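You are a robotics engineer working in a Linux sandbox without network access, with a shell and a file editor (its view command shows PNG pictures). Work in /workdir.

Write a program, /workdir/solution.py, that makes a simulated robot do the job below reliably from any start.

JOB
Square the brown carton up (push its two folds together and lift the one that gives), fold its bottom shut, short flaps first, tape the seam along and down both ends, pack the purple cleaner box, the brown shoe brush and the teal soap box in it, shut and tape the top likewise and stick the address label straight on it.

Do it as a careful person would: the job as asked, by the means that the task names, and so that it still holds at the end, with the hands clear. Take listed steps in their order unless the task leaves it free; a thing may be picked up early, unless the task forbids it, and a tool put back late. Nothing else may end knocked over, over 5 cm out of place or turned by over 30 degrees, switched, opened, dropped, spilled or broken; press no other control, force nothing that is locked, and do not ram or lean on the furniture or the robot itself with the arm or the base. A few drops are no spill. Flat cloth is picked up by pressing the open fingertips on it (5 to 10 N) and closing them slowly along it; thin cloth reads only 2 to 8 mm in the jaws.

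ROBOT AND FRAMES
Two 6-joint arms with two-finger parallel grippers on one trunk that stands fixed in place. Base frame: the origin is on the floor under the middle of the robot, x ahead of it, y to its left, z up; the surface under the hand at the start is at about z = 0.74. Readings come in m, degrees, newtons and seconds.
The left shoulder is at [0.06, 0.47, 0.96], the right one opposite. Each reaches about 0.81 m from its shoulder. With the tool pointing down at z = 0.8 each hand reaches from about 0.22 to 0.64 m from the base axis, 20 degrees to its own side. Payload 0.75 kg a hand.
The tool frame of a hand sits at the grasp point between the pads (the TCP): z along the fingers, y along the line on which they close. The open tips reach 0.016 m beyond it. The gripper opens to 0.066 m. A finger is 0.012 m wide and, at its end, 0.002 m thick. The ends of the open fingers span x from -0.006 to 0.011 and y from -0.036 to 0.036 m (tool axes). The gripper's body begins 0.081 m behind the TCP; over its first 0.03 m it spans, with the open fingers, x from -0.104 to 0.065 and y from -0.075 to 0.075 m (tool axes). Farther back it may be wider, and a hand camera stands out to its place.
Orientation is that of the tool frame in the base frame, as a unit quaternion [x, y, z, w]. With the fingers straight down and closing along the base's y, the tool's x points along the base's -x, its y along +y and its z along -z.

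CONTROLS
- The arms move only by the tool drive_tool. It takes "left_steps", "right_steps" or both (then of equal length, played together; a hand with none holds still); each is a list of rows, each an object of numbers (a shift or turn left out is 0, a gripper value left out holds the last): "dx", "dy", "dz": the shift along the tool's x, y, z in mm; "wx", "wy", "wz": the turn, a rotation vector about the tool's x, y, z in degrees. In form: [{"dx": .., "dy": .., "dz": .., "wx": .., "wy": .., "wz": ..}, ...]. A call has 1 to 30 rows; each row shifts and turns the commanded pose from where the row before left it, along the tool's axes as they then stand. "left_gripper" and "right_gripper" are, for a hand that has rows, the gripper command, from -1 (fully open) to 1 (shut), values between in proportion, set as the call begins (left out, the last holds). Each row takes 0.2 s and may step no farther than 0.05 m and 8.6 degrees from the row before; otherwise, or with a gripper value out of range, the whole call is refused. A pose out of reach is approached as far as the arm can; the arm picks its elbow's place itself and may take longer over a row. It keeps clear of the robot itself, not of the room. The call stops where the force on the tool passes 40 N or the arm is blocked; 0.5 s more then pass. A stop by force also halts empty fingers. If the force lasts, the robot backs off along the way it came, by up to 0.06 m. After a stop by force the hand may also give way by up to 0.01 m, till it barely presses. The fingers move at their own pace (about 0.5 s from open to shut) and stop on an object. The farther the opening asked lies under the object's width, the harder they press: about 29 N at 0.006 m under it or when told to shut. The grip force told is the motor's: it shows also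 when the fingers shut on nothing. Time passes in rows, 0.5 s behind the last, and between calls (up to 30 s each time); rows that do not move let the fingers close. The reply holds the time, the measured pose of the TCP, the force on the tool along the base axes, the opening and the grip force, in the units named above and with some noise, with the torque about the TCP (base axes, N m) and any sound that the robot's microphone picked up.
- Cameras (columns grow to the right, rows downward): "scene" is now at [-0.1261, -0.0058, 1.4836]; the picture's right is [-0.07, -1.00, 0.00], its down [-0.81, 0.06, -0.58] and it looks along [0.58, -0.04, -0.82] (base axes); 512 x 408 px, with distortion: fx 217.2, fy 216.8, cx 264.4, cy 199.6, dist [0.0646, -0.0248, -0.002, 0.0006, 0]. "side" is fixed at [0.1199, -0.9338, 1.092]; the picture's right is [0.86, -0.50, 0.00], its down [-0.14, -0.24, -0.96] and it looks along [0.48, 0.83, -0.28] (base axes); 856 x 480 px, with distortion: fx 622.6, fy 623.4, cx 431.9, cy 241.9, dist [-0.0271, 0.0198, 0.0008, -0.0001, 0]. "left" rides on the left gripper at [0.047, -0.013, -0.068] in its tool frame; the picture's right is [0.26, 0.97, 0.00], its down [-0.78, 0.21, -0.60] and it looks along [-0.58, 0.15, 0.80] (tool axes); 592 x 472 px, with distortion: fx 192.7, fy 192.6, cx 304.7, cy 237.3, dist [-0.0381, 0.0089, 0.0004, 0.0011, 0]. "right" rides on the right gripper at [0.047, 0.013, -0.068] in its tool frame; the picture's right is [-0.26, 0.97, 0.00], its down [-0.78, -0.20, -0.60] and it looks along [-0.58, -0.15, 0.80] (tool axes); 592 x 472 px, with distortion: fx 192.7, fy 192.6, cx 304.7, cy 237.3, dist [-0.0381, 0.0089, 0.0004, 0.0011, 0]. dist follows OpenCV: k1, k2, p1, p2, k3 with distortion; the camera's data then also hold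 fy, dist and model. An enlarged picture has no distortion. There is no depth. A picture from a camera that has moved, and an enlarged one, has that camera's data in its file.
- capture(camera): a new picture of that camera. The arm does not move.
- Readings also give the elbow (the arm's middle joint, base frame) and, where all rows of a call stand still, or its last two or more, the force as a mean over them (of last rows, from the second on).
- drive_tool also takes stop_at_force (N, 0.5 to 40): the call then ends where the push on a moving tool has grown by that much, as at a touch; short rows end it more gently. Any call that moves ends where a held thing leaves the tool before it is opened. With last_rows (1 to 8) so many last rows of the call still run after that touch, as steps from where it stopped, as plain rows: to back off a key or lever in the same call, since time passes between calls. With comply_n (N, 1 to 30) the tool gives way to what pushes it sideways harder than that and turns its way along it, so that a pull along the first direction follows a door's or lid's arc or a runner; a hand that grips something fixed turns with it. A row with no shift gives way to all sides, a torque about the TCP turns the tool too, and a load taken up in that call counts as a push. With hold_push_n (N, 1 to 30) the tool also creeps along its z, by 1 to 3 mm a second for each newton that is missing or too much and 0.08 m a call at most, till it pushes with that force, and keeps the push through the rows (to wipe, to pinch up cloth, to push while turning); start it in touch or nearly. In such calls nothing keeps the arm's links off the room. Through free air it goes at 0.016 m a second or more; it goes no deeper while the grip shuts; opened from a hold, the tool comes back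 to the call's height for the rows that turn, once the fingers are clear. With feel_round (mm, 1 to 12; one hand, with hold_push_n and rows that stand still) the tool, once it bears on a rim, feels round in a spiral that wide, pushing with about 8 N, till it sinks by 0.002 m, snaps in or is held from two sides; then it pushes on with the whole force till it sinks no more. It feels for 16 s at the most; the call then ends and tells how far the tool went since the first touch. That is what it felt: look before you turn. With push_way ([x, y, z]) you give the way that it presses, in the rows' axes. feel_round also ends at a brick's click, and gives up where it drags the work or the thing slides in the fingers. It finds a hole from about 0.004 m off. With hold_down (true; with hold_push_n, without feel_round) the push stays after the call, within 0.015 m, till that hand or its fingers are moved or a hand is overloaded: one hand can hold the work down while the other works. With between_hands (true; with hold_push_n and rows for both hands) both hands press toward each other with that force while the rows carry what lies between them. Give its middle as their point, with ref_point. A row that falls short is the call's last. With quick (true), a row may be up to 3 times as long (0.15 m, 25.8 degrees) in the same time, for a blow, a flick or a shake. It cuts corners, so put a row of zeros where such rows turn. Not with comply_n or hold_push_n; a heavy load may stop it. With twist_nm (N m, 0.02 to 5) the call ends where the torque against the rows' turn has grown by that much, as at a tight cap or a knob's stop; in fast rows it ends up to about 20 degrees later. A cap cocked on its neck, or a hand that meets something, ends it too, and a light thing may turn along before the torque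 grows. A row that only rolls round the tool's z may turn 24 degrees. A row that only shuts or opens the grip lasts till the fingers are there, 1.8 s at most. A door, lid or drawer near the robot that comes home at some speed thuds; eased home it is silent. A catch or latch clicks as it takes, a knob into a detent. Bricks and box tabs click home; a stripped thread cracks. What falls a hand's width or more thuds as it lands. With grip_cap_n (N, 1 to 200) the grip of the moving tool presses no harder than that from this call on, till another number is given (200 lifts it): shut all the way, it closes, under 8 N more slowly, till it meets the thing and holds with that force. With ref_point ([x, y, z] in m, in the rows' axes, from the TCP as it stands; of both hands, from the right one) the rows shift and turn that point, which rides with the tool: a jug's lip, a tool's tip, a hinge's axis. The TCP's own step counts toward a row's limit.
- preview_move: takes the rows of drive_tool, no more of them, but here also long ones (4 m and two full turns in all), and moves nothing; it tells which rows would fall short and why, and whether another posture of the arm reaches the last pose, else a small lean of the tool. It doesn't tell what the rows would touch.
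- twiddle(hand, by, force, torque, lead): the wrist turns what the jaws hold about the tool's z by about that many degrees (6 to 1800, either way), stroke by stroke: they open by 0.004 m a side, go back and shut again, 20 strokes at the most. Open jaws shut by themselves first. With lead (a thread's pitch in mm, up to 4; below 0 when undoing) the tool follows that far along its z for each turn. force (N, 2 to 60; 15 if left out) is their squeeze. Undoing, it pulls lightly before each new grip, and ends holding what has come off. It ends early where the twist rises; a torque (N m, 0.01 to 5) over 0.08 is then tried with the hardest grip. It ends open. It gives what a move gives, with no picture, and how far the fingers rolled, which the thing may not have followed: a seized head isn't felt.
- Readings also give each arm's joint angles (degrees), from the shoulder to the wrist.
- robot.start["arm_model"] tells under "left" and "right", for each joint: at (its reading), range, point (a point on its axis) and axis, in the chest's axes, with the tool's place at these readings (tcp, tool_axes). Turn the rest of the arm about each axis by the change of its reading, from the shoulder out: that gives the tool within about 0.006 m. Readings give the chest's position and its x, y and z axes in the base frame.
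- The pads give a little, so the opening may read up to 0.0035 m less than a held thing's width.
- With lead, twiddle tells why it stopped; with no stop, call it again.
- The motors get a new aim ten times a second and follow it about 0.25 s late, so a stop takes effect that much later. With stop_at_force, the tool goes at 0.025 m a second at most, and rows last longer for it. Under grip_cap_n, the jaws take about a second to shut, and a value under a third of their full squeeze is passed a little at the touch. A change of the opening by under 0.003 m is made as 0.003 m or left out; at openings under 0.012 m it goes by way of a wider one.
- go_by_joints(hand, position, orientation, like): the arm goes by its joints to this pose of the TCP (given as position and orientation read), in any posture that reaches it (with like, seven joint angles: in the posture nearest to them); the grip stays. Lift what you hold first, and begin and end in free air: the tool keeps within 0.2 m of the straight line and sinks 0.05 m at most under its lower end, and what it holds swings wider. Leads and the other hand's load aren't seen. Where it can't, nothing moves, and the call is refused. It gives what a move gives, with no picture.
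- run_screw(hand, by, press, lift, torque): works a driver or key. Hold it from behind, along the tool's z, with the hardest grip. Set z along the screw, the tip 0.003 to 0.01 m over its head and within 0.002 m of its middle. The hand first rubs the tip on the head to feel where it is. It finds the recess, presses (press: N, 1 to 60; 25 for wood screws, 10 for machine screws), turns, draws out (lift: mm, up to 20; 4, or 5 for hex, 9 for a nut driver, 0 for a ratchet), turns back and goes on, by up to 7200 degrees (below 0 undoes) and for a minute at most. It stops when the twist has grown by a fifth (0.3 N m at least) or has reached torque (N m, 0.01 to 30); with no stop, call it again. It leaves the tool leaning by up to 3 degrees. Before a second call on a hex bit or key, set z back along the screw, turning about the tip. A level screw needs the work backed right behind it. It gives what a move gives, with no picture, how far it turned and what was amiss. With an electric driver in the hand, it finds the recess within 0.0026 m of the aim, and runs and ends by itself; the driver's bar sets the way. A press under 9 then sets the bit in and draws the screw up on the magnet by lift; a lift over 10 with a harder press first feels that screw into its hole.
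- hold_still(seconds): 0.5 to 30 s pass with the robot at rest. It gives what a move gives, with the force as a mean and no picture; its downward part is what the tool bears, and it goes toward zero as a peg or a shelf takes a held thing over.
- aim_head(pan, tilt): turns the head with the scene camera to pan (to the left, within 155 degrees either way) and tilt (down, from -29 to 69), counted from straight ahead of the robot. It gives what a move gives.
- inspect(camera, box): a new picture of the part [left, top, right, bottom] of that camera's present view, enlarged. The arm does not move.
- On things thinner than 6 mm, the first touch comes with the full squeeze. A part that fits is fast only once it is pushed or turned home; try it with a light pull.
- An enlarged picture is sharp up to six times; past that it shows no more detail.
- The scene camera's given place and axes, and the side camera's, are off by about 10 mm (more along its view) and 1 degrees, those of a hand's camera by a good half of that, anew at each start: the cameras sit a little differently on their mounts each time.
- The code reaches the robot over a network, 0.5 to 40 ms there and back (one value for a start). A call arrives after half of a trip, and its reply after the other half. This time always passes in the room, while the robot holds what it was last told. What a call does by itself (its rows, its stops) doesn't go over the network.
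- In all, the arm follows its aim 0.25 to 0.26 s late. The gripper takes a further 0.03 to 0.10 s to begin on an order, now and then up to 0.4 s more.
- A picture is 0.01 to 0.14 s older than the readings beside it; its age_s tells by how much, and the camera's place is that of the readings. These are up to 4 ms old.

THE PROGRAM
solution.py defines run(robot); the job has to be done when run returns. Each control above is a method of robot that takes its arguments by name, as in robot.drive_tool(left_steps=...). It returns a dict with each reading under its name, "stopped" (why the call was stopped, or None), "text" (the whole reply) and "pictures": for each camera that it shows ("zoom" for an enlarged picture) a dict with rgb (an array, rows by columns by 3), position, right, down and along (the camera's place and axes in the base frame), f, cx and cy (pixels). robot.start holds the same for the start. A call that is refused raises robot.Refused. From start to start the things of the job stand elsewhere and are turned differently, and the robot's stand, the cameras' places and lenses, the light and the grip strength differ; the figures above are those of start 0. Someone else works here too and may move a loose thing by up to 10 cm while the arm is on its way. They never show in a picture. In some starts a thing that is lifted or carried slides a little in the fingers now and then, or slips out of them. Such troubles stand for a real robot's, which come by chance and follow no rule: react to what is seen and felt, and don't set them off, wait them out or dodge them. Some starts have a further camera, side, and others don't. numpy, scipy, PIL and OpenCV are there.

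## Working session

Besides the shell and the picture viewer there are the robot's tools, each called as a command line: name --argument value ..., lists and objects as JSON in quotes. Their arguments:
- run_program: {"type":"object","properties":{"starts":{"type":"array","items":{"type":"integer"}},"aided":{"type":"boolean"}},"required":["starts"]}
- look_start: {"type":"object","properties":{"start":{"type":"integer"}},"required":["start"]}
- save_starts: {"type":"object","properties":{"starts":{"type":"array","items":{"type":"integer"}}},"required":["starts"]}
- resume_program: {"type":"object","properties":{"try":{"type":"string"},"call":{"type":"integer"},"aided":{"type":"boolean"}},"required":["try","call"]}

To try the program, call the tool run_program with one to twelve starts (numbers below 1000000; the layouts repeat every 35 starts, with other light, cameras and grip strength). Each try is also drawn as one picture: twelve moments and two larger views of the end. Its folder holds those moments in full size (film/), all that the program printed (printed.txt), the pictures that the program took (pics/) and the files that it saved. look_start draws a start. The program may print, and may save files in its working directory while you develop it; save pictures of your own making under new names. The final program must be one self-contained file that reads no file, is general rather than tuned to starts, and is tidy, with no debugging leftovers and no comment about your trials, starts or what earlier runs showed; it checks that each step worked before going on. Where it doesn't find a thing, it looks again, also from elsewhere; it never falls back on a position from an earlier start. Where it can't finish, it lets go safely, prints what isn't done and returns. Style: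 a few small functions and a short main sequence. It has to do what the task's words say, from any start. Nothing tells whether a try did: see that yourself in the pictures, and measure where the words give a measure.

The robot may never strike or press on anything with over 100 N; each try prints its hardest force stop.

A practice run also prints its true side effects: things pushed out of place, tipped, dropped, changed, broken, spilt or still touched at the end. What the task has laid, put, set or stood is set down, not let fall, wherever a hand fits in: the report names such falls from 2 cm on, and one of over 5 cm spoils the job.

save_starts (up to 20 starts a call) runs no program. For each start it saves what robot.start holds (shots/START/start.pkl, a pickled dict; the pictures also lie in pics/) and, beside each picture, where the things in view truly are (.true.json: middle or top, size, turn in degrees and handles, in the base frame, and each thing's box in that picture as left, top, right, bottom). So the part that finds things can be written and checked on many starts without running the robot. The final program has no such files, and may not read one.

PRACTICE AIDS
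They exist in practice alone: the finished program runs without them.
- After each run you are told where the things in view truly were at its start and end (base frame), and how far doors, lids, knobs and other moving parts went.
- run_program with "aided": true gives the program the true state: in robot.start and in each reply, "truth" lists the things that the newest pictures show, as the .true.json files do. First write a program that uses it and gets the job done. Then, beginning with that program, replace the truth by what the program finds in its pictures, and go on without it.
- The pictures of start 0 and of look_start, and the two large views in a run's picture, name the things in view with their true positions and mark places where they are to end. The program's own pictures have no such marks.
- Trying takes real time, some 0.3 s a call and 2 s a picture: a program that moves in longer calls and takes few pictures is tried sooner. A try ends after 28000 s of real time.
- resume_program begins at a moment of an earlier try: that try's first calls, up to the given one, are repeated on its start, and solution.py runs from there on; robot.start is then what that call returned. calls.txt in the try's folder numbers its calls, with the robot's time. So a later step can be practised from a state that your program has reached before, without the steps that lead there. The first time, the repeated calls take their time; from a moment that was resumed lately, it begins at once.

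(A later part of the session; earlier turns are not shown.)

```bash
cd /workdir; cat src/c_view.py src/d_things.py
```

```text
# ------------------------------------------------------------------ pictures

MAT, PALE, DARK, CARD, TAPE, RED, PURPLE, TEAL, WOOD = range(9)
HUES = {MAT: (-.15, .155), PALE: (0, .02), CARD: (.195, -.305), TAPE: (.42, -.72), RED: (1.0, -.05),
        PURPLE: (.1, .52), TEAL: (-.62, .06), WOOD: (.31, -.13)}    # log(red/green), log(blue/green)
WHITE_OVER_MAT = vec(1.77, 1.52, 1.30)


def white_of(rgb, otherwise):
    """How a white surface shows in this picture, judged by the blue mat."""
    r, g, b = cv2.blur(rgb, (5, 5)).reshape(-1, 3).T.astype(float)
    blue = (b > r * 1.17) & (b > g * 1.03) & (g > r * 1.06) & (g < r * 1.45) & (b > 85)
    if blue.mean() < .03:
        return otherwise
    return np.median(np.stack([r, g, b], 1)[blue], 0) * WHITE_OVER_MAT


def disc(radius):
    return cv2.getStructuringElement(cv2.MORPH_ELLIPSE, (2 * max(1, round(radius)) + 1,) * 2)


class View:
    """A picture with its camera and the kind of colour of each pixel."""

    def __init__(self, picture, white=vec(220, 220, 220)):
        self.rgb = picture["rgb"]
        self.origin = vec(*picture["position"])
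        self.axes = np.column_stack([picture[k] for k in ("right", "down", "along")])
        self.focal = vec(picture["f"], picture.get("fy", picture["f"]))
        self.centre = vec(picture["cx"], picture["cy"])
        self.size = vec(*self.rgb.shape[1::-1])
        if picture.get("dist") is not None:
            K = np.array([[self.focal[0], 0, self.centre[0]], [0, self.focal[1], self.centre[1]], [0, 0, 1]])
            self.rgb = cv2.undistort(self.rgb, K, vec(*picture["dist"]))
        self.white = white_of(self.rgb, white)
        colour = (cv2.GaussianBlur(self.rgb.astype(np.float32), (0, 0), .9) + 2) / self.white
        self.light = colour.mean(2)
        self.hue = np.log(colour[..., ::2] / colour[..., 1:2])
        away = [((self.hue - h) ** 2).sum(2) for h in HUES.values()]
        self.kind = np.array(list(HUES))[np.argmin(away, 0)]
        self.kind[(self.kind == WOOD) & (self.light > .45)] = CARD
        for kind, least in ((PALE, .52), (MAT, .34)):
            self.kind[(self.kind == kind) & (self.light < least)] = DARK
        self.kind[self.light < .08] = DARK

    def corrected(self, fix):
        """This view with its camera shifted by fix[:3] and turned by fix[3:]."""
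        view = copy.copy(self)
        view.origin, view.axes = self.origin + fix[:3], turn(fix[3:]) @ self.axes
        return view

    def project(self, points):
        seen = (points - self.origin) @ self.axes
        return seen[..., :2] / np.maximum(seen[..., 2:], .005) * self.focal + self.centre

    def scale(self, point):
        """Pixels to the metre at this point."""
        return self.focal[0] / max((point - self.origin) @ self.axes[:, 2], .03)

    def on_level(self, pixel, z):
        ray = self.axes @ np.append((pixel - self.centre) / self.focal, 1)
        return self.origin + ray * (z - self.origin[2]) / ray[2]

    def sample(self, image, points):
        columns, rows = np.clip(np.round(self.project(points)), 0, self.size - 1).astype(int).T
        return image[rows, columns].T

    def votes(self, pro, contra, fill=0):
        """+1 where the colour speaks for a thing, -1 where against it, 0 where it may be hidden."""
        yes = np.isin(self.kind, pro).astype(np.uint8)
        yes = cv2.morphologyEx(yes, cv2.MORPH_CLOSE, disc(fill)) if fill else yes
        return np.where(yes, 1, -1 * np.isin(self.kind, contra)).astype(np.float32)

    def outline(self, solids):
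        """The silhouette of some convex solids, each given by its corners."""
        mask = np.zeros(self.kind.shape, np.uint8)
        for corners in solids:
            pixels = np.round(np.clip(self.project(corners), -4000, 4000) * 16).astype(np.int32)
            cv2.fillConvexPoly(mask, cv2.convexHull(pixels), 1, cv2.LINE_8, 4)
        return mask

    def score(self, votes, solids):
        return cv2.sumElems(votes * self.outline(solids))[0]


def climb(score, start, steps, rounds=5):
    """Pattern search for the highest score, with steps that halve from round to round."""
    x, best, steps = vec(*start), score(vec(*start)), np.diag(vec(*steps))
    for _ in range(rounds):
        for _ in range(20):
            before = x
            for step in steps:
                for sign in (1, -1):
                    value = score(x + sign * step)
                    if value > best:
                        x, best = x + sign * step, value
                        break
            if x is before:
                break
            stride = x - before
            while (value := score(x + stride)) > best:
                x, best = x + stride, value
        steps = steps / 2
    return x


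def best_shift(votes, template, reach):
    """The shift in pixels, up to reach, at which the template gathers the most votes, and their sum."""
    left, top, width, height = cv2.boundingRect((template != 0).astype(np.uint8))
    if not width:
        return vec(0, 0), 0
    reach = int(reach)
    area = np.pad(votes, reach)[top:top + height + 2 * reach, left:left + width + 2 * reach]
    match = cv2.matchTemplate(area, template[top:top + height, left:left + width].astype(np.float32), cv2.TM_CCORR)
    _, best, _, at = cv2.minMaxLoc(match)
    return vec(*at) - reach, best


# ------------------------------------------------------------------ the things and their shapes

HALF_LENGTH, HALF_WIDTH, FLAP, CARD_THICKNESS = .110, .075, .075, .004
SHORT_HINGE, LONG_HINGE = .042, .046        # from the middle of the walls' height
HALF_TUBE = LONG_HINGE + FLAP


@dataclass(frozen=True)
class Thing:
    """Something on the table: the middle of its footprint, its yaw, its size and its colours."""
    x: float
    y: float
    yaw: float
    size: tuple = (0, 0, 0)
    colours: tuple = ()
    name: str = ""
    yaws = range(-90, 90, 15)               # the ways it may be turned
    background = (MAT, PALE, CARD)          # colours that it is seen against
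    loose = ()                              # what else about it can change

    def at(self, along=0.0, across=0.0, z=TABLE):
        u, w = heading(self.yaw)
        return vec(self.x, self.y, z) + u * along + w * across

    def place(self, points):
        return points @ rot_z(self.yaw).T + self.at()

    def moved(self, by):
        return replace(self, x=self.x + by[0], y=self.y + by[1])

    def is_at(self, other, distance, angle):
        return math.hypot(self.x - other.x, self.y - other.y) < distance and abs(self.yaw - other.yaw) < angle

    def toward(self, other, part):
        return replace(self.moved((other.at() - self.at()) * part), yaw=self.yaw + (other.yaw - self.yaw) * part)

    def solids(self):
        length, width, height = self.size
        return [self.place(cuboid((-length / 2, length / 2), (-width / 2, width / 2), (0, height)))]

    def points(self):
        """Points all over the block that it takes up."""
        sides = [np.linspace(-side / 2, side / 2, 2 + int(side / .012)) for side in self.size]
        return self.place(cuboid(*sides) + UP * self.size[2] / 2)

    def distance(self, points):
        """How far the nearest of these points is from its footprint; below 0 inside."""
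        out = np.abs((points - self.at()) @ rot_z(self.yaw))[:, :2] - vec(*self.size[:2]) / 2
        return (np.linalg.norm(np.maximum(out, 0), axis=1) + np.minimum(out.max(1), 0)).min(initial=1.0)


def tube(shear, upper, lower):
    """The carton's walls and flaps round its middle, z along its opening. Flaps: near, far, left, right."""
    u, across = vec(1, 0, 0), vec(cos(shear), sin(shear), 0)
    end_out, side_out = vec(sin(shear), -cos(shear), 0), vec(0, 1, 0)
    walls = [(-u * HALF_LENGTH, across * HALF_WIDTH, -end_out, SHORT_HINGE),
             (u * HALF_LENGTH, across * HALF_WIDTH, end_out, SHORT_HINGE),
             (across * HALF_WIDTH, u * HALF_LENGTH, side_out, LONG_HINGE),
             (-across * HALF_WIDTH, u * HALF_LENGTH, -side_out, LONG_HINGE)]
    half, solids = CARD_THICKNESS / 2, []
    for (inner, span, out, hinge), *angles in zip(walls, upper, lower):
        middle = inner + out * half
        solids.append(middle + CORNERS @ [span, out * half, UP * hinge])
        for end, angle in zip((UP, -UP), angles):
            way, normal = end * cos(angle) - out * sin(angle), end * sin(angle) + out * cos(angle)
            solids.append(middle + end * hinge + way * FLAP / 2 + CORNERS @ [span * .985, normal * half, way * FLAP / 2])
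    return solids


@dataclass(frozen=True)
class Sleeve(Thing):
    """The carton lying on its front wall, placed by that wall; shear is 2 when flat and 90 when square."""
    colours: tuple = (CARD,)
    name: str = "carton"
    shear: float = 2.0
    yaws = range(-140, -39, 10)

    @property
    def loose(self):
        return ("shear",) if self.shear > 2 else ()

    def centre(self):
        return self.at(HALF_WIDTH * cos(self.shear), 0, TABLE + CARD_THICKNESS + HALF_WIDTH * sin(self.shear))

    def solids(self):
        return [s @ (rot_z(self.yaw) @ rot_x(90)).T + self.centre() for s in tube(self.shear, (0,) * 4, (0,) * 4)]

    def flat(self):
        """The block that it takes up when flat."""
        return Thing(*self.at(HALF_WIDTH)[:2], self.yaw, (2 * (HALF_LENGTH + HALF_WIDTH), 2 * HALF_TUBE, .013))


@dataclass(frozen=True)
class Box(Thing):
    """The carton with an end up: on its open top flaps (legs), or on its shut bottom. Flaps fold in up to 90."""
    size: tuple = (.228, .158, .096)
    colours: tuple = (CARD, TAPE)
    name: str = "carton"
    legs: bool = True
    near: float = 0.0
    far: float = 0.0
    left: float = 0.0
    right: float = 0.0
    yaws = range(-130, 50, 10)

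    @property
    def loose(self):
        return tuple(flap for flap in ("near", "far", "left", "right") if getattr(self, flap) < 80)

    @property
    def middle(self):
        return TABLE + LONG_HINGE + (FLAP if self.legs else .001)

    @property
    def top(self):
        return self.middle + LONG_HINGE + CARD_THICKNESS / 2

    def solids(self):
        parts = tube(90, (self.near, self.far, self.left, self.right), (0 if self.legs else 90,) * 4)
        return [self.place(s + UP * (self.middle - TABLE)) for s in parts]

    def on_flap(self, flap, angle, radius, off):
        """A point this far from an upper flap's hinge and off its outer face, and the way that the flap folds."""
        u, w = heading(self.yaw)
        inward = {"near": u, "far": -u, "left": -w, "right": w}[flap]
        half, hinge = (HALF_LENGTH, SHORT_HINGE) if flap in ("near", "far") else (HALF_WIDTH, LONG_HINGE)
        way, normal = UP * cos(angle) + inward * sin(angle), UP * sin(angle) - inward * cos(angle)
        return self.at(z=self.middle + hinge) - inward * half + way * radius + normal * off, inward


GUN_HEIGHT = .029                           # of its middle plane, as it lies on its side
ROLLER = vec(.1415, -.0505, 0)              # gun axes: x to the nose, y to the roll's side, z out of the roll
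GUN_GRIP = vec(-.044, -.0176, -.005)
HANDLE = cuboid((-.151, -.025), (-.0262, -.0102), (-.014, .018))
ROLL = cylinder(.037, .007, .053, (-.023, .025))
HUB = cylinder(.037, .007, .0365, (.026,))
NOSE = cylinder(*ROLLER[:2], .0125, (-.023, .025))


@dataclass(frozen=True)
class Gun(Thing):
    colours: tuple = (TAPE, RED)
    name: str = "tape gun"
    yaws = range(-180, 180, 12)

    def solids(self):
        return [self.place(part + UP * GUN_HEIGHT) for part in (HANDLE, ROLL)]

    def points(self):
        handle = np.vstack(np.linspace(HANDLE[:4], HANDLE[4:], 12))
        return self.place(np.vstack([handle, ROLL, NOSE]) + UP * GUN_HEIGHT)


@dataclass(frozen=True)
class Label(Thing):
    size: tuple = (.09, .06, .075)          # its height is that at which it lies
    colours: tuple = (PALE,)
    name: str = "label"
    yaws = range(-50, 51, 10)
    background = (MAT, CARD, DARK)

    def solids(self):
        return [super().solids()[0][1::2]]

    def with_feeder(self):
        """Points all over the label and the feeder that it sticks out of."""
        feeder = Thing(*self.at(.038)[:2], self.yaw, (.118, .12, .075))
        return np.vstack([self.points(), feeder.points()])


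@dataclass(frozen=True)
class Brush(Thing):
    def solids(self):
        """Only its wooden back shows clearly."""
        return [self.place(cuboid((-.05, .05), (-.0175, .0175), (0, .018)))]


CLEANER = Thing(.4, .15, 0, (.135, .042, .042), (PURPLE,), "cleaner box")
BRUSH = Brush(.4, .15, 0, (.104, .04, .033), (WOOD,), "shoe brush")
SOAP = Thing(.4, .15, 0, (.07, .045, .028), (TEAL,), "soap box")


def hand_clearance(pose, width, points):
    """How far the nearest of these points is from the hand with this opening; below 0 inside."""
    x, y, z = ((points - pose[0]) @ pose[1]).T
    taper = np.clip((.016 - z) / .055, 0, 1)
    fingers = np.max([np.abs(x - .002) - .006 - .02 * taper, np.abs(y) - width / 2 - .002 - .023 * taper, z - .016], 0)
    rail = np.max([np.abs(x) - .03, np.abs(y) - .075, z + .081, -.11 - z], 0)
    cameras = np.max([x - .062, -.11 - x, np.abs(y) - .03, z + .072, -.145 - z], 0)
    return np.min([fingers, rail, cameras], initial=1.0)
```

```bash
cd /workdir; cat src/e_eyes.py src/f_calibrate.py src/g_job.py
```

```text
# ------------------------------------------------------------------ finding things

FINGER = {side: np.array([(x, side * y, z) for z, xs, ys in ((.016, (-.0013, .0087), (0,)),
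                                                             (-.014, (-.012, .0137), (.002, .014)))
                          for x in xs for y in ys]) + vec(0, side * OPEN / 2, 0) for side in (1, -1)}


def middle_of(thing):
    corners = np.vstack(thing.solids())
    return (corners.min(0) + corners.max(0)) / 2


def votes_for(view, thing):
    contra = [kind for kind in thing.background if kind not in thing.colours]
    return view.votes(thing.colours, contra, .004 * view.scale(middle_of(thing)))


def ringed(view, thing):
    """A template that is +1 on the thing's silhouette and -1 on a ring round it."""
    mask = view.outline(thing.solids())
    return 2.0 * mask - cv2.dilate(mask, disc(min(.009 * view.scale(middle_of(thing)), 15)))


def fitted(view, guess):
    """The thing near this guess whose silhouette fits the picture best."""
    votes, names = votes_for(view, guess), ("x", "y", "yaw") + guess.loose
    start = vec(*(getattr(guess, name) for name in names))

    def thing(values):
        return replace(guess, **dict(zip(names, values.tolist())))

    def score(values):
        return view.score(votes, thing(values).solids()) - 3 * np.abs(values - start)[3:].sum()

    return thing(climb(score, start, (.006, .006, 3) + (8,) * len(guess.loose)))


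def searched(view, guess, reach):
    """The best place and yaw for a thing within this distance of the guess."""
    votes, middle, found = votes_for(view, guess), middle_of(guess), []
    for yaw in guess.yaws:
        thing = replace(guess, yaw=yaw)
        shift, score = best_shift(votes, ringed(view, thing), min(reach * view.scale(middle), 400))
        found.append((score, thing.moved(view.on_level(view.project(middle) + shift, middle[2]) - middle)))
    best = [fitted(view, thing) for _, thing in sorted(found, key=lambda item: -item[0])[:2]]
    return max(best, key=lambda thing: agreement(view, thing))


def agreement(view, thing):
    """1 where the picture shows just this silhouette, near 0 or below where it does not bear it out."""
    votes, template = votes_for(view, thing), ringed(view, thing)
    pixels = view.project(np.vstack(thing.solids()))
    inside, ring = votes[template > 0], votes[template < 0]
    if (pixels < 0).any() or (pixels > view.size).any() or not len(ring) or (inside > 0).mean() < .3:
        return -1.0
    return 1 - 4 * (inside < 0).sum() / (inside != 0).sum() - 1.5 * (ring > 0).mean()


def fingertips(view, pose, reach):
    """Those of the two open fingertips that show clearly: each one's place in the tool's frame, and its pixel."""
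    votes = np.where(view.kind == DARK, 1, -1).astype(np.float32)
    tips = {side: FINGER[side][:2].mean(0) for side in FINGER}
    scale, templates = view.scale(pose[0]), {}
    for side, tip in tips.items():
        window = np.zeros(view.kind.shape, np.uint8)
        cv2.circle(window, np.int32(view.project(pose[0] + pose[1] @ tip)).tolist(), int(.015 * scale), 1, -1)
        templates[side] = window * (2.0 * view.outline([FINGER[side] @ pose[1].T + pose[0]]) - 1)
    rough, _ = best_shift(votes, sum(templates.values()), reach * scale)
    found = []
    for side, template in templates.items():
        shift, score = best_shift(votes, np.roll(template, rough[::-1].astype(int), (0, 1)), .007 * scale)
        if score > .8 * np.abs(template).sum():
            found.append((tips[side], view.project(pose[0] + pose[1] @ tips[side]) + rough + shift))
    return found


def mount_of(reply, hand):
    """The pose of a hand's camera in the tool's frame."""
    view, R = View(reply["pictures"][hand]), Rotation.from_quat(reply[f"{hand}_orientation"]).as_matrix()
    return R.T @ (view.origin - reply[f"{hand}_position"]), R.T @ view.axes


class Eyes:
    """The head camera, held still, and the cameras on the hands."""

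    def __init__(self, rig):
        self.rig, self.robot, self.fix = rig, rig.robot, np.zeros(6)
        self.mount = {hand: mount_of(rig.robot.start, hand) for hand in SIDE}
        self.robot.aim_head(pan=0, tilt=52)
        self.whole = View(self.robot.capture(camera="scene")["pictures"]["scene"])

    def look(self, point, radius):
        """An enlarged picture of the surroundings of a point."""
        whole = self.whole
        half = whole.size * min(.5, radius * whole.scale(point) / whole.size[0])
        middle = np.clip(whole.project(point), half, whole.size - half)
        reply = self.robot.inspect(camera="scene", box=np.r_[middle - half, middle + half].astype(int).tolist())
        return View(reply["pictures"]["zoom"], whole.white).corrected(self.fix)

    def from_hand(self, hand):
        view, (p, R) = View(self.robot.capture(camera=hand)["pictures"][hand], self.whole.white), self.rig.pose(hand)
        view.origin, view.axes = p + R @ self.mount[hand][0], R @ self.mount[hand][1]
        return view

    def views(self, thing):
        """Pictures that may show a thing: a close one, a wide one, and what the hands see."""
        radius = np.ptp(np.vstack(thing.solids()), axis=0).max() * .65 + .11
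        yield self.look(middle_of(thing), radius)
        yield self.look(middle_of(thing), .55)
        for hand in SIDE:
            yield self.from_hand(hand)

    def find(self, guess, reach=.3):
        """The thing as it is now; it is looked for where it was, then all round, then from the hands."""
        for number, view in enumerate(self.views(guess)):
            thing = fitted(view, guess)
            if agreement(view, thing) < .7:
                thing = max(thing, searched(view, guess, reach), key=lambda t: agreement(view, t))
            if agreement(view, thing) > .45:
                closer = next(self.views(thing)) if number else view
                again = fitted(closer, thing)
                return again if agreement(closer, again) > .45 else thing
        raise Failed(f"the {guess.name} is not to be seen")


def gun_in_tool(sag, skew, *shift):
    """The gun's pose in the tool's frame, once it has sagged about the jaws' axis and slewed between them."""
    axes = rot_y(-sag) @ rot_x(180) @ rot_z(-skew)
    return vec(*shift) - axes @ GUN_GRIP, axes


def held_gun(view, pose):
    """The place of the roller and the gun's axes in the tool's frame, as the hand's camera shows them."""
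    reddish = (view.hue[..., 0] > .2) & (view.hue.sum(2) > .17) & (view.light > .06)
    red = np.where(reddish, 1, -1).astype(np.float32)
    whole = np.maximum(red, view.votes((TAPE,), (MAT, PALE)))

    def parts(values, *solids):
        p, R = gun_in_tool(*values)
        return [(solid @ R.T + p) @ pose[1].T + pose[0] for solid in solids]

    def score(values):
        return view.score(red, parts(values, HANDLE, HUB)) + .3 * view.score(whole, parts(values, ROLL))

    rough = sorted(itertools.product(range(0, 61, 5), (-5, 3, 11), (-.01, .005, .02), (0,), (.006,)), key=score)
    best = max((climb(score, start, (2, 2, .003, .001, .002)) for start in rough[-4:]), key=score)
    if view.score(red, parts(best, HANDLE, HUB)) < .6 * view.outline(parts(best, HANDLE, HUB)).sum():
        raise Failed("the tape gun does not sit right in the hand")
    p, R = gun_in_tool(*best)
    return p + R @ ROLLER, R


# ------------------------------------------------------------------ calibration

SHOWN = [   # fingertip x, y, z and the tool's azimuth, tilt and roll for the left hand; the right one mirrors it
    (.27, .20, .93, -120, 85, -45), (.36, .09, .90, -100, 55, 0), (.28, .09, .91, -100, 30, 75),
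    (.24, .15, 1.04, 180, 15, -45), (.39, .21, .90, 140, 30, 150), (.40, .15, .90, 180, 20, -165),
    (.26, .10, 1.03, -150, 20, -150), (.30, .22, .91, -70, 40, -105), (.25, .20, 1.0, -10, 85, 150)]
SPREAD = np.r_[.007, .007, .01, 1, 1, 1, (1, 1, 1, 2.5, 1.5, 3.5) * 2]    # of the camera's and the joints' errors


def shown_pose(hand, x, y, z, azimuth, tilt, roll):
    toward = heading(SIDE[hand] * azimuth)[0]
    return by_tip(vec(x, SIDE[hand] * y, z), frame(tilted(toward, tilt), -toward) @ rot_z(SIDE[hand] * roll))


def errors_from(sightings):
    """The errors of the head camera and of the joints that best explain where the fingertips were seen."""
    def misses(x):
        errors = x * SPREAD
        offsets, result = {LEFT: errors[6:12], RIGHT: errors[12:]}, []
        for hand, joints, tip, pixel, view in sightings:
            p, R = forward(hand, joints + offsets[hand])
            result.append((view.corrected(errors[:6]).project(p + R @ tip) - pixel) / view.scale(p) / .001)
        return np.concatenate(result)

    x = np.zeros(len(SPREAD))
    for softness in (20, 5, 2, 2):
        weights = np.repeat(1 / np.sqrt(1 + (misses(x).reshape(-1, 2) ** 2).sum(1) / softness ** 2), 2)
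        x = least_squares(lambda x: np.r_[misses(x) * weights, x], x, method="lm", max_nfev=80).x
    return x * SPREAD


def calibrate_mount(eyes, hand):
    """Finds how a hand's camera sits, from where it sees the fingertips."""
    view, (p, R) = eyes.from_hand(hand), eyes.rig.pose(hand)
    tips = fingertips(view, (p, R), .015)
    if len(tips) == 2:
        def misses(by):
            return np.concatenate([view.project(p + R @ (tip - by)) - pixel for tip, pixel in tips] + [by / .005])

        eyes.mount[hand] = shifted(eyes.mount[hand], least_squares(misses, np.zeros(3)).x)


def calibrate(rig, eyes):
    """Shows the open fingertips to the head camera in some postures and corrects the camera and the arms."""
    sightings = []
    for place in SHOWN:
        rig.swing({hand: shown_pose(hand, *place) for hand in SIDE})
        for hand, arm in rig.arms.items():
            view = eyes.look(rig.pose(hand)[0], .12)
            sightings += [(hand, arm.reading(rig.reply), tip, pixel, view)
                          for tip, pixel in fingertips(view, rig.pose(hand), .035)]
    if len(sightings) < 12:
        raise Failed("the fingertips are not to be seen")
    errors = errors_from(sightings)
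    eyes.fix = errors[:6]
    for arm, offset in zip(rig.arms.values(), (errors[6:12], errors[12:])):
        arm.joints, arm.offset = arm.joints + offset - arm.offset, offset


# ------------------------------------------------------------------ the table and what stands on it

class Job:
    """The robot, and what is known of the things."""

    def __init__(self, robot):
        self.robot, self.rig = robot, Rig(robot)
        self.eyes = Eyes(self.rig)
        self.edge = self.clutter = self.label = self.gun = self.carton = None
        self.goods = {}                     # those that still lie on the table
        self.put_back = None                # how to be rid of what the hands hold

    def find_carton(self, guess=None):
        self.carton = self.eyes.find(guess or self.carton)
        return self.carton

    def approach(self, thing, hover, **how):
        """Brings the hands to hover(thing) and returns the thing as seen then; follows it if it was moved."""
        for _ in range(4):
            self.rig.swing(hover(thing), **how)
            before, thing = thing, self.eyes.find(thing)
            if thing.is_at(before, .012, 8):
                return thing
        raise Failed(f"the {thing.name} does not stay put")

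    def obstacles(self, but):
        """Points on everything on the table but this thing."""
        carton = self.carton.flat() if isinstance(self.carton, Sleeve) else self.carton
        things = [thing for thing in (carton, *self.goods.values()) if thing.name != but.name]
        return np.vstack([self.clutter, self.label.with_feeder(), *(thing.points() for thing in things)])


def front_edge(view):
    """The x at which the table begins: there the picture gets bright."""
    xs = np.arange(.17, .42, .003)
    light = view.sample(view.light, cuboid(xs, np.arange(-.5, .1, .02), (TABLE,)))
    level = np.percentile(light.reshape(len(xs), -1), 25, axis=1)
    return xs[2:-2][np.argmax(level[4:] - level[:-4])]


def clutter_in(view, edge):
    """Points over those parts of the left side of the table that are not bare."""
    covered = cv2.morphologyEx(1 - np.isin(view.kind, (MAT, PALE)).astype(np.uint8), cv2.MORPH_OPEN, disc(3))
    grid = cuboid(np.arange(edge + .02, .66, .01), np.arange(.2, .8, .01), (TABLE,))
    return grid[(view.sample(covered, grid) > 0) & np.isin(view.sample(view.kind, grid), (TEAL, DARK, TAPE, RED))]


def survey(job):
    rig, eyes = job.rig, job.eyes
    calibrate_mount(eyes, RIGHT)
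    for hand in SIDE:
        rig.jump(hand, REST[hand])
    rig.grip(dict.fromkeys(SIDE, OPEN))
    calibrate_mount(eyes, RIGHT)
    calibrate(rig, eyes)
    rig.swing(REST)
    left, middle, right = (eyes.look(vec(.45, y, TABLE), .44) for y in (.45, .1, -.33))
    job.edge = front_edge(right)
    job.clutter = clutter_in(left, job.edge) + UP * .04
    job.label = eyes.find(searched(middle, Label(.57, .1, 0), .25))
    job.goods = {good.name: eyes.find(searched(middle, good, .3)) for good in (CLEANER, BRUSH, SOAP)}
    job.gun = eyes.find(searched(right, Gun(.45, -.45, 0), .3))
    job.find_carton(searched(right, Sleeve(.45, -.15, -90), .3))


def squaring_spot(job):
    """Where the flat carton lies well for both hands, clear of the gun."""
    gun = job.gun.points()
    for y in np.arange(-.11, .1, .01):
        spot = Sleeve(job.edge + .105, y, -90)
        hand = at_fold(spot, RIGHT, 35, .28, -.005)
        if spot.flat().distance(gun) > .025 and hand_clearance(hand, OPEN, gun) > .015:
            break
    return spot


def work_spot(job, legs):
    """Where the carton stands on its top flaps or on its bottom: in reach of both hands, clear of the feeder."""
    obstacles = np.vstack([job.obstacles(job.carton), job.gun.points()])
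    grip, axes = gun_in_tool(40, 0, 0, 0, .006)

    def margin(box):
        turning = spit(box, box.middle - TABLE, 0, .08) if legs else spit(box, .054, 180, .08)
        left = [turning[LEFT], spit(box, .195, 90, .066)[LEFT], folding(box, 100)[LEFT]]
        left += [on_long_flaps(box)[LEFT]] if legs else [packing_pose(box, good) for good in (CLEANER, SOAP)]
        right = [rolling(box, (grip + axes @ ROLLER, axes), *place) for place in ((.116, .026, 0), (-.14, .02, 68))]
        gun_lane = Thing(*box.at(.135)[:2], box.yaw, (.1, .08, 0))
        return min(.025, *(spare_reach(LEFT, pose) for pose in left), *(spare_reach(RIGHT, pose) for pose in right),
                   *(hand_clearance(pose, OPEN, obstacles) for pose in turning.values()), box.distance(obstacles) - .005,
                   legs + min(gun_lane.distance(obstacles), hand_clearance(label_pinch(job.label), .03, box.points())))

    yaws = np.arange(-12, np.interp(job.edge, (.23, .33), (-25, -34)), -4)
    spots = [Box(job.edge + .108, y, yaw, legs=legs) for y in np.arange(-.11, .02, .02) for yaw in yaws]
    return max(spots, key=lambda box: margin(box) - abs(box.yaw + 20) * 2e-4 - abs(box.y + .05 + .03 * legs) * .02)
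```

```bash
cd /workdir; cat src/h_goods.py src/i_erect.py src/j_fold.py
```

```text
# ------------------------------------------------------------------ the goods

PACKING = {     # its place along and across the carton; the hand's lean and shift along it, and its tilt to the side
    CLEANER.name: ((0, -.041), (15, 0), 15),
    BRUSH.name: ((-.048, .017), (0, .016), 0),
    SOAP.name: ((.056, .017), (28, -.012), 0)}
CARRY = .15


def holding(good, lean, shift, tilt=0):
    """The left hand across one of the goods."""
    u = heading(good.yaw)[0]
    tips = good.at(shift, 0, TABLE + max(.01, good.size[2] - .024))
    return by_tip(tips, turn(-u * tilt) @ frame(tilted(u, lean), -u))


def opening_for(good):
    return min(good.size[1] + .018, OPEN)


def grasp_room(good, hold, obstacles):
    """The clearance of the open hand on its way down to this grasp; below 0 if it can't be had."""
    pose = holding(good, *hold)
    if not reachable(LEFT, pose) or not reachable(LEFT, leaning(LEFT, shifted(pose, UP * CARRY))):
        return -1.0
    return min(hand_clearance(shifted(pose, UP * up), opening_for(good), obstacles) for up in (0, .025, .05))


def best_grasp(job, good, holds):
    """Of these holds, taken from either end, the first with enough room: its room, the thing so turned, the hold."""
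    obstacles = job.obstacles(good)
    ends = [replace(good, yaw=wrap(good.yaw + 45 + half) - 45) for half in (0, 180)]
    ends.sort(key=lambda end: abs(end.yaw + 45))
    return max(((min(grasp_room(end, hold, obstacles), .005), end, hold) for hold in holds for end in ends),
               key=lambda grasp: grasp[0])


def any_grasp(job, good):
    shifts = (0, good.size[0] / 4, -good.size[0] / 4)
    return best_grasp(job, good, [(lean, shift) for shift in shifts for lean in (0, 15, 28)])


def take_good(job, good, choose):
    """Picks a thing up with the grasp that choose(thing) gives; returns the thing as it lay, and the hold."""
    rig = job.rig

    def hover(thing):
        _, end, hold = choose(thing)
        return raised({LEFT: holding(end, *hold)}, .11)

    job.goods[good.name] = job.approach(good, hover, jaws={LEFT: opening_for(good)})
    clearance, good, hold = choose(job.goods[good.name])
    if clearance < 0:
        raise Failed(f"there is no room for the hand round the {good.name}")
    grasp = {LEFT: holding(good, *hold)}
    rig.swing(raised(grasp, .045), settle=True)
    rig.move(grasp, step=.015, settle=True)
    rig.take([LEFT], good.size[1] * .55, good.size[1] + .006)
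    job.put_back = lambda: set_down(job, good, grasp)
    rig.move(raised(grasp, .04), raised(grasp, CARRY), step=.03)
    return good, hold


def set_down(job, good, place, slack=.018):
    rig = job.rig
    rig.swing(raised(place, CARRY))
    rig.move(raised(place, .035), step=.025, settle=True)
    rig.move(place, step=.006)
    if rig.width(LEFT) < good.size[1] / 2 or rig.lag(LEFT) > .02:
        raise Failed(f"the {good.name} did not get to its place")
    job.put_back = None
    rig.grip({LEFT: min(rig.width(LEFT) + slack, OPEN)})
    rig.move(backed(place, .05), raised(backed(place, .09), .07), step=.03)


def parking_spot(job, good, hold):
    """A free place to the left of the work, from which the thing can be taken for packing."""
    obstacles = job.obstacles(good)
    left_hand = Thing(*squaring_spot(job).at(-.21)[:2], 0, (.13, .21, 0))
    places = itertools.product(np.arange(job.edge + .05, .58, .02), np.arange(.26, .76, .01), (0, -90, 90))
    for x, y, yaw in sorted(places, key=lambda p: math.hypot(p[0] - .4, p[1] - .25) + abs(p[2] + 45) / 3000):
        spot = replace(good, x=x, y=y, yaw=yaw)
        points = spot.points()
        if (np.all(points.min(0)[:2] > (job.edge + .025, .24)) and left_hand.distance(points) > 0
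                and spot.distance(obstacles) > .03
                and min(grasp_room(spot, how, obstacles) for how in (hold, PACKING[good.name][1])) > .008):
            return spot
    raise Failed(f"there is no free place for the {good.name}")


def draw_out(job, good):
    """Draws a thing that the jaws can't get round away from the label feeder, with a fingertip on its top."""
    rig, away = job.rig, -heading(job.label.yaw)[0]

    def on_top(thing):
        return {LEFT: leaning(LEFT, by_tip(thing.at(z=TABLE + thing.size[2]), frame(tilted(-away, 13), away)))}

    good = job.approach(good, lambda thing: raised(backed(on_top(thing), .09), away * .02), jaws={LEFT: 0})
    rig.move(backed(on_top(good), .015), step=.02, settle=True)
    pressed = raised(on_top(good), -.008)
    drawn = raised(pressed, away * (.035 + good.size[0] / 2))
    rig.move(pressed, step=.005)
    rig.move(drawn, step=.01)
    rig.move(raised(drawn, .12))
    job.goods[good.name] = job.eyes.find(good.moved(away * .05))


def park(job, name):
    good = job.goods[name] = job.eyes.find(job.goods[name])
    if any_grasp(job, good)[0] < .002:
        draw_out(job, good)
    good, hold = take_good(job, job.goods[name], lambda thing: any_grasp(job, thing))
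    spot = parking_spot(job, good, hold)
    set_down(job, good, raised({LEFT: holding(spot, *hold)}, .001))
    job.goods[name] = spot


def clear_table(job):
    """Moves the goods out of the way of the carton, the most accessible first."""
    waiting = list(job.goods)
    while waiting:
        name = max(waiting, key=lambda name: any_grasp(job, job.goods[name])[0])
        attempt(job, park, name)
        waiting.remove(name)


def packing_pose(box, good):
    (along, across), hold, tilt = PACKING[good.name]
    spot = replace(good, x=box.at(along, across)[0], y=box.at(along, across)[1], yaw=box.yaw)
    return shifted(holding(spot, *hold, tilt), UP * (.01 + .02 * sin(tilt)))


def pack(job, name):
    hold = PACKING[name][1]
    job.goods[name] = job.eyes.find(job.goods[name])
    if best_grasp(job, job.goods[name], [hold])[0] < .002:
        park(job, name)
    good, _ = take_good(job, job.goods[name], lambda thing: best_grasp(job, thing, [hold]))
    job.rig.move(raised({LEFT: job.rig.goal(LEFT)}, .05))
    set_down(job, good, {LEFT: leaning(LEFT, packing_pose(job.find_carton(), good), .598)}, slack=.009)
    del job.goods[name]


# ------------------------------------------------------------------ squaring the carton and standing it up

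def both(pose_of):
    return {hand: pose_of(hand) for hand in SIDE}


def pressing_flat(sleeve):
    u, v = heading(sleeve.yaw)
    return {RIGHT: leaning(RIGHT, by_tip(sleeve.at(.085, 0, TABLE + .013), frame(-UP, -v)))}


def slide_flat(job):
    """Slides the flat carton to where both folds are free, with the open fingertips pressed on it."""
    rig, spot = job.rig, squaring_spot(job)
    for _ in range(4):
        if job.find_carton().is_at(spot, .012, 5):
            return
        sleeve = job.approach(job.carton, lambda s: raised(pressing_flat(s), .1), jaws={RIGHT: OPEN})
        clear_of_feeder = replace(sleeve.toward(spot, .3), x=spot.x + (sleeve.x - spot.x) * .3)
        rig.move(raised(pressing_flat(sleeve), .01), step=.03)
        rig.move(raised(pressing_flat(sleeve), -.022), step=.006)
        rig.move(*(raised(pressing_flat(s), -.022) for s in (clear_of_feeder, spot)), step=.015)
        rig.move(raised(pressing_flat(spot), .14))
        job.carton = spot
    if not job.find_carton().is_at(spot, .025, 10):
        raise Failed("the flat carton does not slide to its place")


def at_fold(sleeve, hand, tilt, along, height):
    """The shut left fingers, or the lower of the open right ones, pointing at a fold of the lying carton."""
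    u, v = heading(sleeve.yaw)
    R = frame(tilted(SIDE[hand] * u, tilt), -v)
    return by_tip(sleeve.at(along, 0, TABLE + height) + R[:, 1] * (OPEN / 2 if hand == RIGHT else 0), R)


def shearing(sleeve, shear, lift, slack=0.0):
    """The left hand as a stop at one fold, and the right one on the arc of the fold that gives."""
    tilt, along, height = (np.interp(shear, (18, 40, 60, 90, 100, 108, 124), values) for values in (
        (40, 40, 45, 62, 62, 62, 62), (-.104, -.109, -.114, -.114, -.12, -.17, -.28),
        (.002, .002, .004, .03, .03, .07, .14)))
    radius, press = np.interp(shear, (15, 60), (.15, .146)) + slack, np.interp(shear, (15, 40, 70), (.01, .006, .002))
    return {LEFT: at_fold(sleeve, LEFT, tilt, along - slack, height + lift[LEFT]),
            RIGHT: at_fold(sleeve, RIGHT, 35, HALF_LENGTH + radius * cos(shear) - press,
                           .004 + radius * sin(shear) + lift[RIGHT])}


def beside_folds(sleeve, height):
    return {LEFT: at_fold(sleeve, LEFT, 40, -.128, height), RIGHT: at_fold(sleeve, RIGHT, 35, .278, height)}


def feel_table(rig, sleeve):
    """How much higher than reckoned each fingertip meets the table."""
    rig.move(beside_folds(sleeve, .012), step=.02, settle=True)
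    rig.move(beside_folds(sleeve, -.007), step=.003)
    return {hand: rig.pose(hand)[0][2] - pose[0][2] for hand, pose in beside_folds(sleeve, 0).items()}


def square_up(job):
    """Pushes the folds together, lifts the right one, and bends the carton past square, as it springs back."""
    rig = job.rig
    if job.find_carton(replace(job.carton, shear=job.carton.shear + 1)).shear < 12:
        job.carton = replace(job.carton, shear=2)
        slide_flat(job)
    sleeve = job.approach(job.carton, lambda s: beside_folds(s, .1), jaws={LEFT: 0, RIGHT: OPEN})
    lift, first = feel_table(rig, sleeve), min(sleeve.shear, 80)
    rig.move(beside_folds(sleeve, .012 + .15 * sin(first - 2)) | {LEFT: beside_folds(sleeve, .01)[LEFT]}, step=.02)
    rig.move(shearing(sleeve, first, lift, .02), step=.015, settle=True)
    rig.move(*(shearing(sleeve, first + more, lift) for more in (0, 5, 10, 16, 23)), step=.007)
    if rig.lag(LEFT) + rig.lag(RIGHT) > .026:
        raise Failed("the folds do not give")
    job.carton = replace(sleeve, shear=60)
    rig.move(*(shearing(sleeve, shear, lift) for shear in range(36, 141, 8) if shear > first + 23), step=.018)
    rig.wait(12)
    rig.move(*({RIGHT: shearing(sleeve, shear, lift, slack)[RIGHT]} for shear, slack in (
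        (128, .014), (115, .024), (100, .03), (85, .04), (65, .09))), step=.025)
    if not 80 < job.find_carton(replace(sleeve, shear=90)).shear < 104:
        raise Failed("the carton is not square")


def pinching(pivot, yaw, upright, dip, back=0.0):
    """Both hands on the short bottom flaps of the carton, turned up so far about the far edge of its front wall."""
    u, v, up = (rot_z(yaw) @ rot_x(-upright)).T
    middle, way = pivot - v * (HALF_TUBE + .095 + back) + up * .079, v * cos(dip) - up * sin(dip)
    return both(lambda hand: by_tip(middle - SIDE[hand] * u * .112, frame(way + SIDE[hand] * u * .2, -up)))


def far_edge(sleeve):
    return sleeve.at(HALF_WIDTH * cos(sleeve.shear), HALF_TUBE)


def least_dip(sleeve):
    """How steeply the hands must point down to keep off the robot's platform."""
    for dip in range(34, 66, 2):
        if all(reachable(*hand) for hand in pinching(far_edge(sleeve), sleeve.yaw, 0, dip, .03).items()):
            break
    return dip


def stand_up(job):
    """Stands the carton on its top flaps."""
    rig, spot = job.rig, Box(job.edge + .115, -.01, -90)
    rig.move({hand: shifted(pose, UP * max(0, 1.0 - pose[0][2])) for hand, pose in rig.goals().items()})
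    sleeve = job.approach(job.carton, lambda s: raised(pinching(far_edge(s), s.yaw, 0, least_dip(s), .035), .15),
                          jaws=dict.fromkeys(SIDE, .04))
    start, end, dip = far_edge(sleeve), spot.at(0, -.079), least_dip(sleeve)
    rig.move(pinching(start, sleeve.yaw, 0, dip, .035), settle=True)
    rig.move(pinching(start, sleeve.yaw, 0, dip), step=.012, settle=True)
    rig.take(SIDE, .001, .008)
    path = [pinching(start + (end - start) * part + UP * .025, sleeve.toward(spot, part).yaw, 80 * part, dip)
            for part in np.linspace(0, 1, 7)]
    job.put_back = lambda: rig.move(path[0], raised(path[0], -.02), step=.02)
    rig.move(*path, step=.025, settle=True)
    rig.move(raised(path[-1], -.025), step=.005)
    job.put_back = None
    rig.grip(dict.fromkeys(SIDE, .04))
    rig.move(raised(path[-1], .045), step=.02)
    job.find_carton(spot)


# ------------------------------------------------------------------ folding, turning and opening the flaps

SHORT, LONG = {LEFT: "near", RIGHT: "far"}, {LEFT: "left", RIGHT: "right"}


def cradle(box, flap, angle, radius, off, tilt):
    """The upper of two open fingers on a flap; the lower one is outside the wall."""
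    point, inward = box.on_flap(flap, angle, radius, off)
    x = np.cross(UP, inward)
    return by_tip(point - (inward * cos(tilt) + UP * sin(tilt)) * OPEN / 2, frame(tilted(inward, tilt), -x * np.sign(x[0])))


def outward(box, waypoint, by, flaps=LONG):
    """A waypoint with each hand shifted away from its flap's side of the carton."""
    return {hand: shifted(pose, -box.on_flap(flaps[hand], 0, 0, 0)[1] * by) for hand, pose in waypoint.items()}


def creasing(box, angle):
    radius, off, tilt = (np.interp(angle, (0, 60, 90, 120, 152), values) for values in (
        (.052, .045, .042, .045, .054), (.005, .005, .001, -.003, -.014), (40, 37, 35, 31, 27)))
    return both(lambda hand: cradle(box, SHORT[hand], angle, radius, off, tilt))


def crease_bottom(job):
    """Folds both short flaps far into the carton at once, so that they stay shut and it does not tip."""
    rig = job.rig
    rig.move(outward(job.carton, rig.goals(), .05, SHORT), jaws=dict.fromkeys(SIDE, OPEN))
    box = job.approach(job.carton, lambda b: raised(outward(b, creasing(b, -15), .025, SHORT), .06))
    rig.move(creasing(box, -15), settle=True)
    rig.move(*(creasing(box, angle) for angle in np.linspace(0, 152, 9)), step=.015)
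    jammed = max(map(rig.lag, SIDE)) > .03
    rig.wait(9)
    out = creasing(box, 90)
    rig.move(creasing(box, 130), creasing(box, 100), raised(out, .03), raised(outward(box, out, .04, SHORT), .14),
             step=.03)
    job.find_carton(replace(box, near=95, far=95))
    if jammed:
        raise Failed("the short flaps did not fold in")


def on_long_flaps(box):
    """Both hands pinching the upright long flaps from above."""
    u = heading(box.yaw)[0]
    return {LEFT: by_tip(box.at(-.05, .077, box.middle + .096), frame(tilted(u, 32), -u)),
            RIGHT: by_tip(box.at(.05, -.077, box.middle + .096), frame(-UP, u))}


def turn_to_work(job):
    """Carries the carton to the work spot and turns its seam to where the gun can follow it."""
    rig, spot = job.rig, work_spot(job, legs=True)
    if job.find_carton().is_at(spot, .015, 7):
        return
    box = job.approach(job.carton, lambda b: raised(on_long_flaps(b), .06), jaws=dict.fromkeys(SIDE, .04), settle=True)
    rig.move(on_long_flaps(box), step=.02, settle=True)
    rig.take(SIDE, .001, .008)
    job.put_back = lambda: rig.move(raised(rig.goals(), -.015), step=.006)
    rig.move(*(raised(on_long_flaps(box.toward(spot, part)), .018) for part in np.linspace(0, 1, 8)), step=.025,
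             settle=True)
    rig.move(raised(on_long_flaps(spot), .001), step=.006)
    job.put_back = None
    rig.grip(dict.fromkeys(SIDE, .04))
    rig.move(raised(on_long_flaps(spot), .06), step=.025)
    if not job.find_carton(box.toward(spot, 1)).is_at(spot, .025, 10):
        raise Failed("the carton is not at the work spot")


def folding(box, angle, hands=SIDE, radius=None):
    """The hands on the long flaps; at 90 and beyond they hold them shut."""
    radius = radius or np.interp(angle, (20, 70), (.058, .04))
    off = np.interp(angle, (90, 100), (.005, -.012))
    return {hand: cradle(box, LONG[hand], min(angle, 90), radius, off, np.interp(angle, (0, 70), (45, 38)))
            for hand in hands}


def hold_shut(job, box):
    """Presses both long flaps shut; then the right hand leaves and the left one stays."""
    rig = job.rig
    rig.move(folding(box, 75), folding(box, 90), folding(box, 100), step=.01)
    if max(map(rig.lag, SIDE)) > .026:
        raise Failed("the long flaps do not shut")
    rig.wait(5)
    rig.move(folding(box, 70, [RIGHT]), folding(box, 30, [RIGHT], .09), backed(folding(box, 30, [RIGHT], .09), .06))
    job.find_carton(replace(box, near=90, far=90, left=90, right=50))


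def shut_bottom(job):
    rig = job.rig
    rig.move(outward(job.carton, rig.goals(), .05), jaws=dict.fromkeys(SIDE, OPEN))
    box = job.approach(job.carton, lambda b: folding(b, -30, radius=.15))
    rig.move(folding(box, -18), settle=True)
    rig.move(*(folding(box, angle) for angle in (5, 20, 40, 60)), step=.013)
    hold_shut(job, box)


def spit(box, height, angle, half):
    """Both open hands end-on against the long walls, with the carton turned over by this angle."""
    w = heading(box.yaw)[1]
    middle = box.at(z=TABLE + height) - turn(-w * angle) @ UP * .016

    def pose(hand):
        x = turn(-w * (angle + 15 * SIDE[hand])) @ UP
        lean = 11 * x[2]
        return by_tip(middle + SIDE[hand] * w * half, frame(-SIDE[hand] * w * cos(lean) - x * sin(lean), x))

    return both(pose)


def turn_over(job):
    """Squeezes the carton between the hands and rolls it onto its taped bottom."""
    rig, spot, height = job.rig, work_spot(job, legs=False), job.carton.middle - TABLE
    box = job.approach(job.carton, lambda b: spit(b, height + .1, 0, .115), jaws=dict.fromkeys(SIDE, OPEN))
    rig.move(spit(box, height, 0, .1), settle=True)
    rig.move(spit(box, height, 0, .066), step=.006)
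    angles = np.linspace(0, 180, 13)
    heights = np.interp(angles, (0, 25, 110, 145, 180), (.145, .195, .195, .16, .09))
    rig.move(*(spit(box.toward(spot, min(1, angle / 70)), height, angle, .066) for angle, height in zip(angles, heights)),
             step=.02)
    rig.move(spit(spot, .07, 180, .066), step=.015)
    rig.move(spit(spot, .054, 180, .066), step=.004)
    rig.move(spit(spot, .056, 180, .092), spit(spot, .13, 180, .098), spit(spot, .2, 180, .12), step=.025)
    job.find_carton(spot)


def spreading(box, angle):
    def pose(hand):
        point, inward = box.on_flap(LONG[hand], angle, .05, np.interp(angle, (-50, 0), (-.006, -.036)))
        return by_tip(point - SIDE[hand] * heading(box.yaw)[0] * .02, frame(tilted(inward, 20), inward))

    return both(pose)


def open_top(job):
    """Bends both long top flaps outward, to let the hand in."""
    rig = job.rig
    box = job.approach(job.carton, lambda b: raised(spreading(b, 0), .07), jaws=dict.fromkeys(SIDE, 0))
    rig.move(spreading(box, 0), settle=True)
    rig.move(*(spreading(box, angle) for angle in np.linspace(0, -95, 8)), step=.018)
    rig.wait(3)
    rig.move(spreading(box, -60), raised(spreading(box, -50), .12))
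    rig.swing({RIGHT: (vec(.3, box.y - .3, 1.0), DOWN)})
    box = job.find_carton(replace(box, left=-45, right=-45))
    if max(box.left, box.right) > -25:
        raise Failed("the long flaps did not stay open")


def on_short_flaps(box, angle):
    """The shut fingers on the short top flaps, each hand leaning to its own side."""
    w, off = heading(box.yaw)[1], np.interp(angle, (60, 115), (.005, -.002))

    def pose(hand, tilt, off):
        point, inward = box.on_flap(SHORT[hand], angle, .052, off)
        x = SIDE[hand] * w
        return leaning(hand, by_tip(point, frame(tilted(inward, tilt) * cos(20) - x * sin(20), x)))

    return {LEFT: pose(LEFT, np.interp(angle, (0, 90), (35, 28)), off),
            RIGHT: pose(RIGHT, 0, off + np.interp(angle, (0, 60), (.008, 0)))}


def crease_top(job):
    rig = job.rig
    box = job.approach(job.carton, lambda b: raised(outward(b, on_short_flaps(b, -15), .02, SHORT), .06),
                       jaws=dict.fromkeys(SIDE, 0))
    rig.move(on_short_flaps(box, -15), settle=True)
    rig.move(*(on_short_flaps(box, angle) for angle in np.linspace(0, 115, 7)), step=.015)
    rig.wait(6)
    rig.move(on_short_flaps(box, 90), raised(on_short_flaps(box, 80), .06), step=.03)
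    box = job.find_carton(replace(box, near=68, far=68))
    if min(box.near, box.far) < 35:
        raise Failed("the short flaps did not fold in")


def wedge(box):
    """The open right hand holding both short top flaps down: one with its far tip, one with its near finger."""
    u, w = heading(box.yaw)
    R = turn(u * 8) @ frame(tilted(u, 28), w)
    pose = by_tip(box.at(.055, -.025, box.middle + .044) - R[:, 1] * np.sign(R[:, 1] @ u) * OPEN / 2, R)
    return {RIGHT: rolled_within(RIGHT, pose, -163, 0)}


def shut_top(job):
    """Folds the left long flap over the short ones while they are held down, then the right one."""
    rig, box = job.rig, job.find_carton()
    rig.move(outward(box, outward(box, raised(rig.goals(), .02), .04), .02, SHORT))
    rig.swing(folding(box, -55, [LEFT], .17), jaws={LEFT: OPEN})
    box = job.approach(box, lambda b: raised(wedge(b), .07), jaws={RIGHT: OPEN})
    rig.move(folding(box, -72, [LEFT], .11) | raised(wedge(box), .04), settle=True)
    rig.move(raised(wedge(box), -.006), step=.008)
    rig.move(*(folding(box, angle, [LEFT]) for angle in (-60, -40, -20, 0, 20, 40, 55)), step=.016)
    rig.move(*(outward(box, backed(wedge(box), back), out) for back, out in ((.06, .01), (.13, .05))), step=.025)
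    rig.swing(folding(box, -45, [RIGHT], .17))
    rig.move(folding(box, -72, [RIGHT], .11))
    rig.move(*(folding(box, angle, [RIGHT]) for angle in (-60, -40, -20, 0, 20, 40, 55)), step=.02)
    hold_shut(job, box)
```

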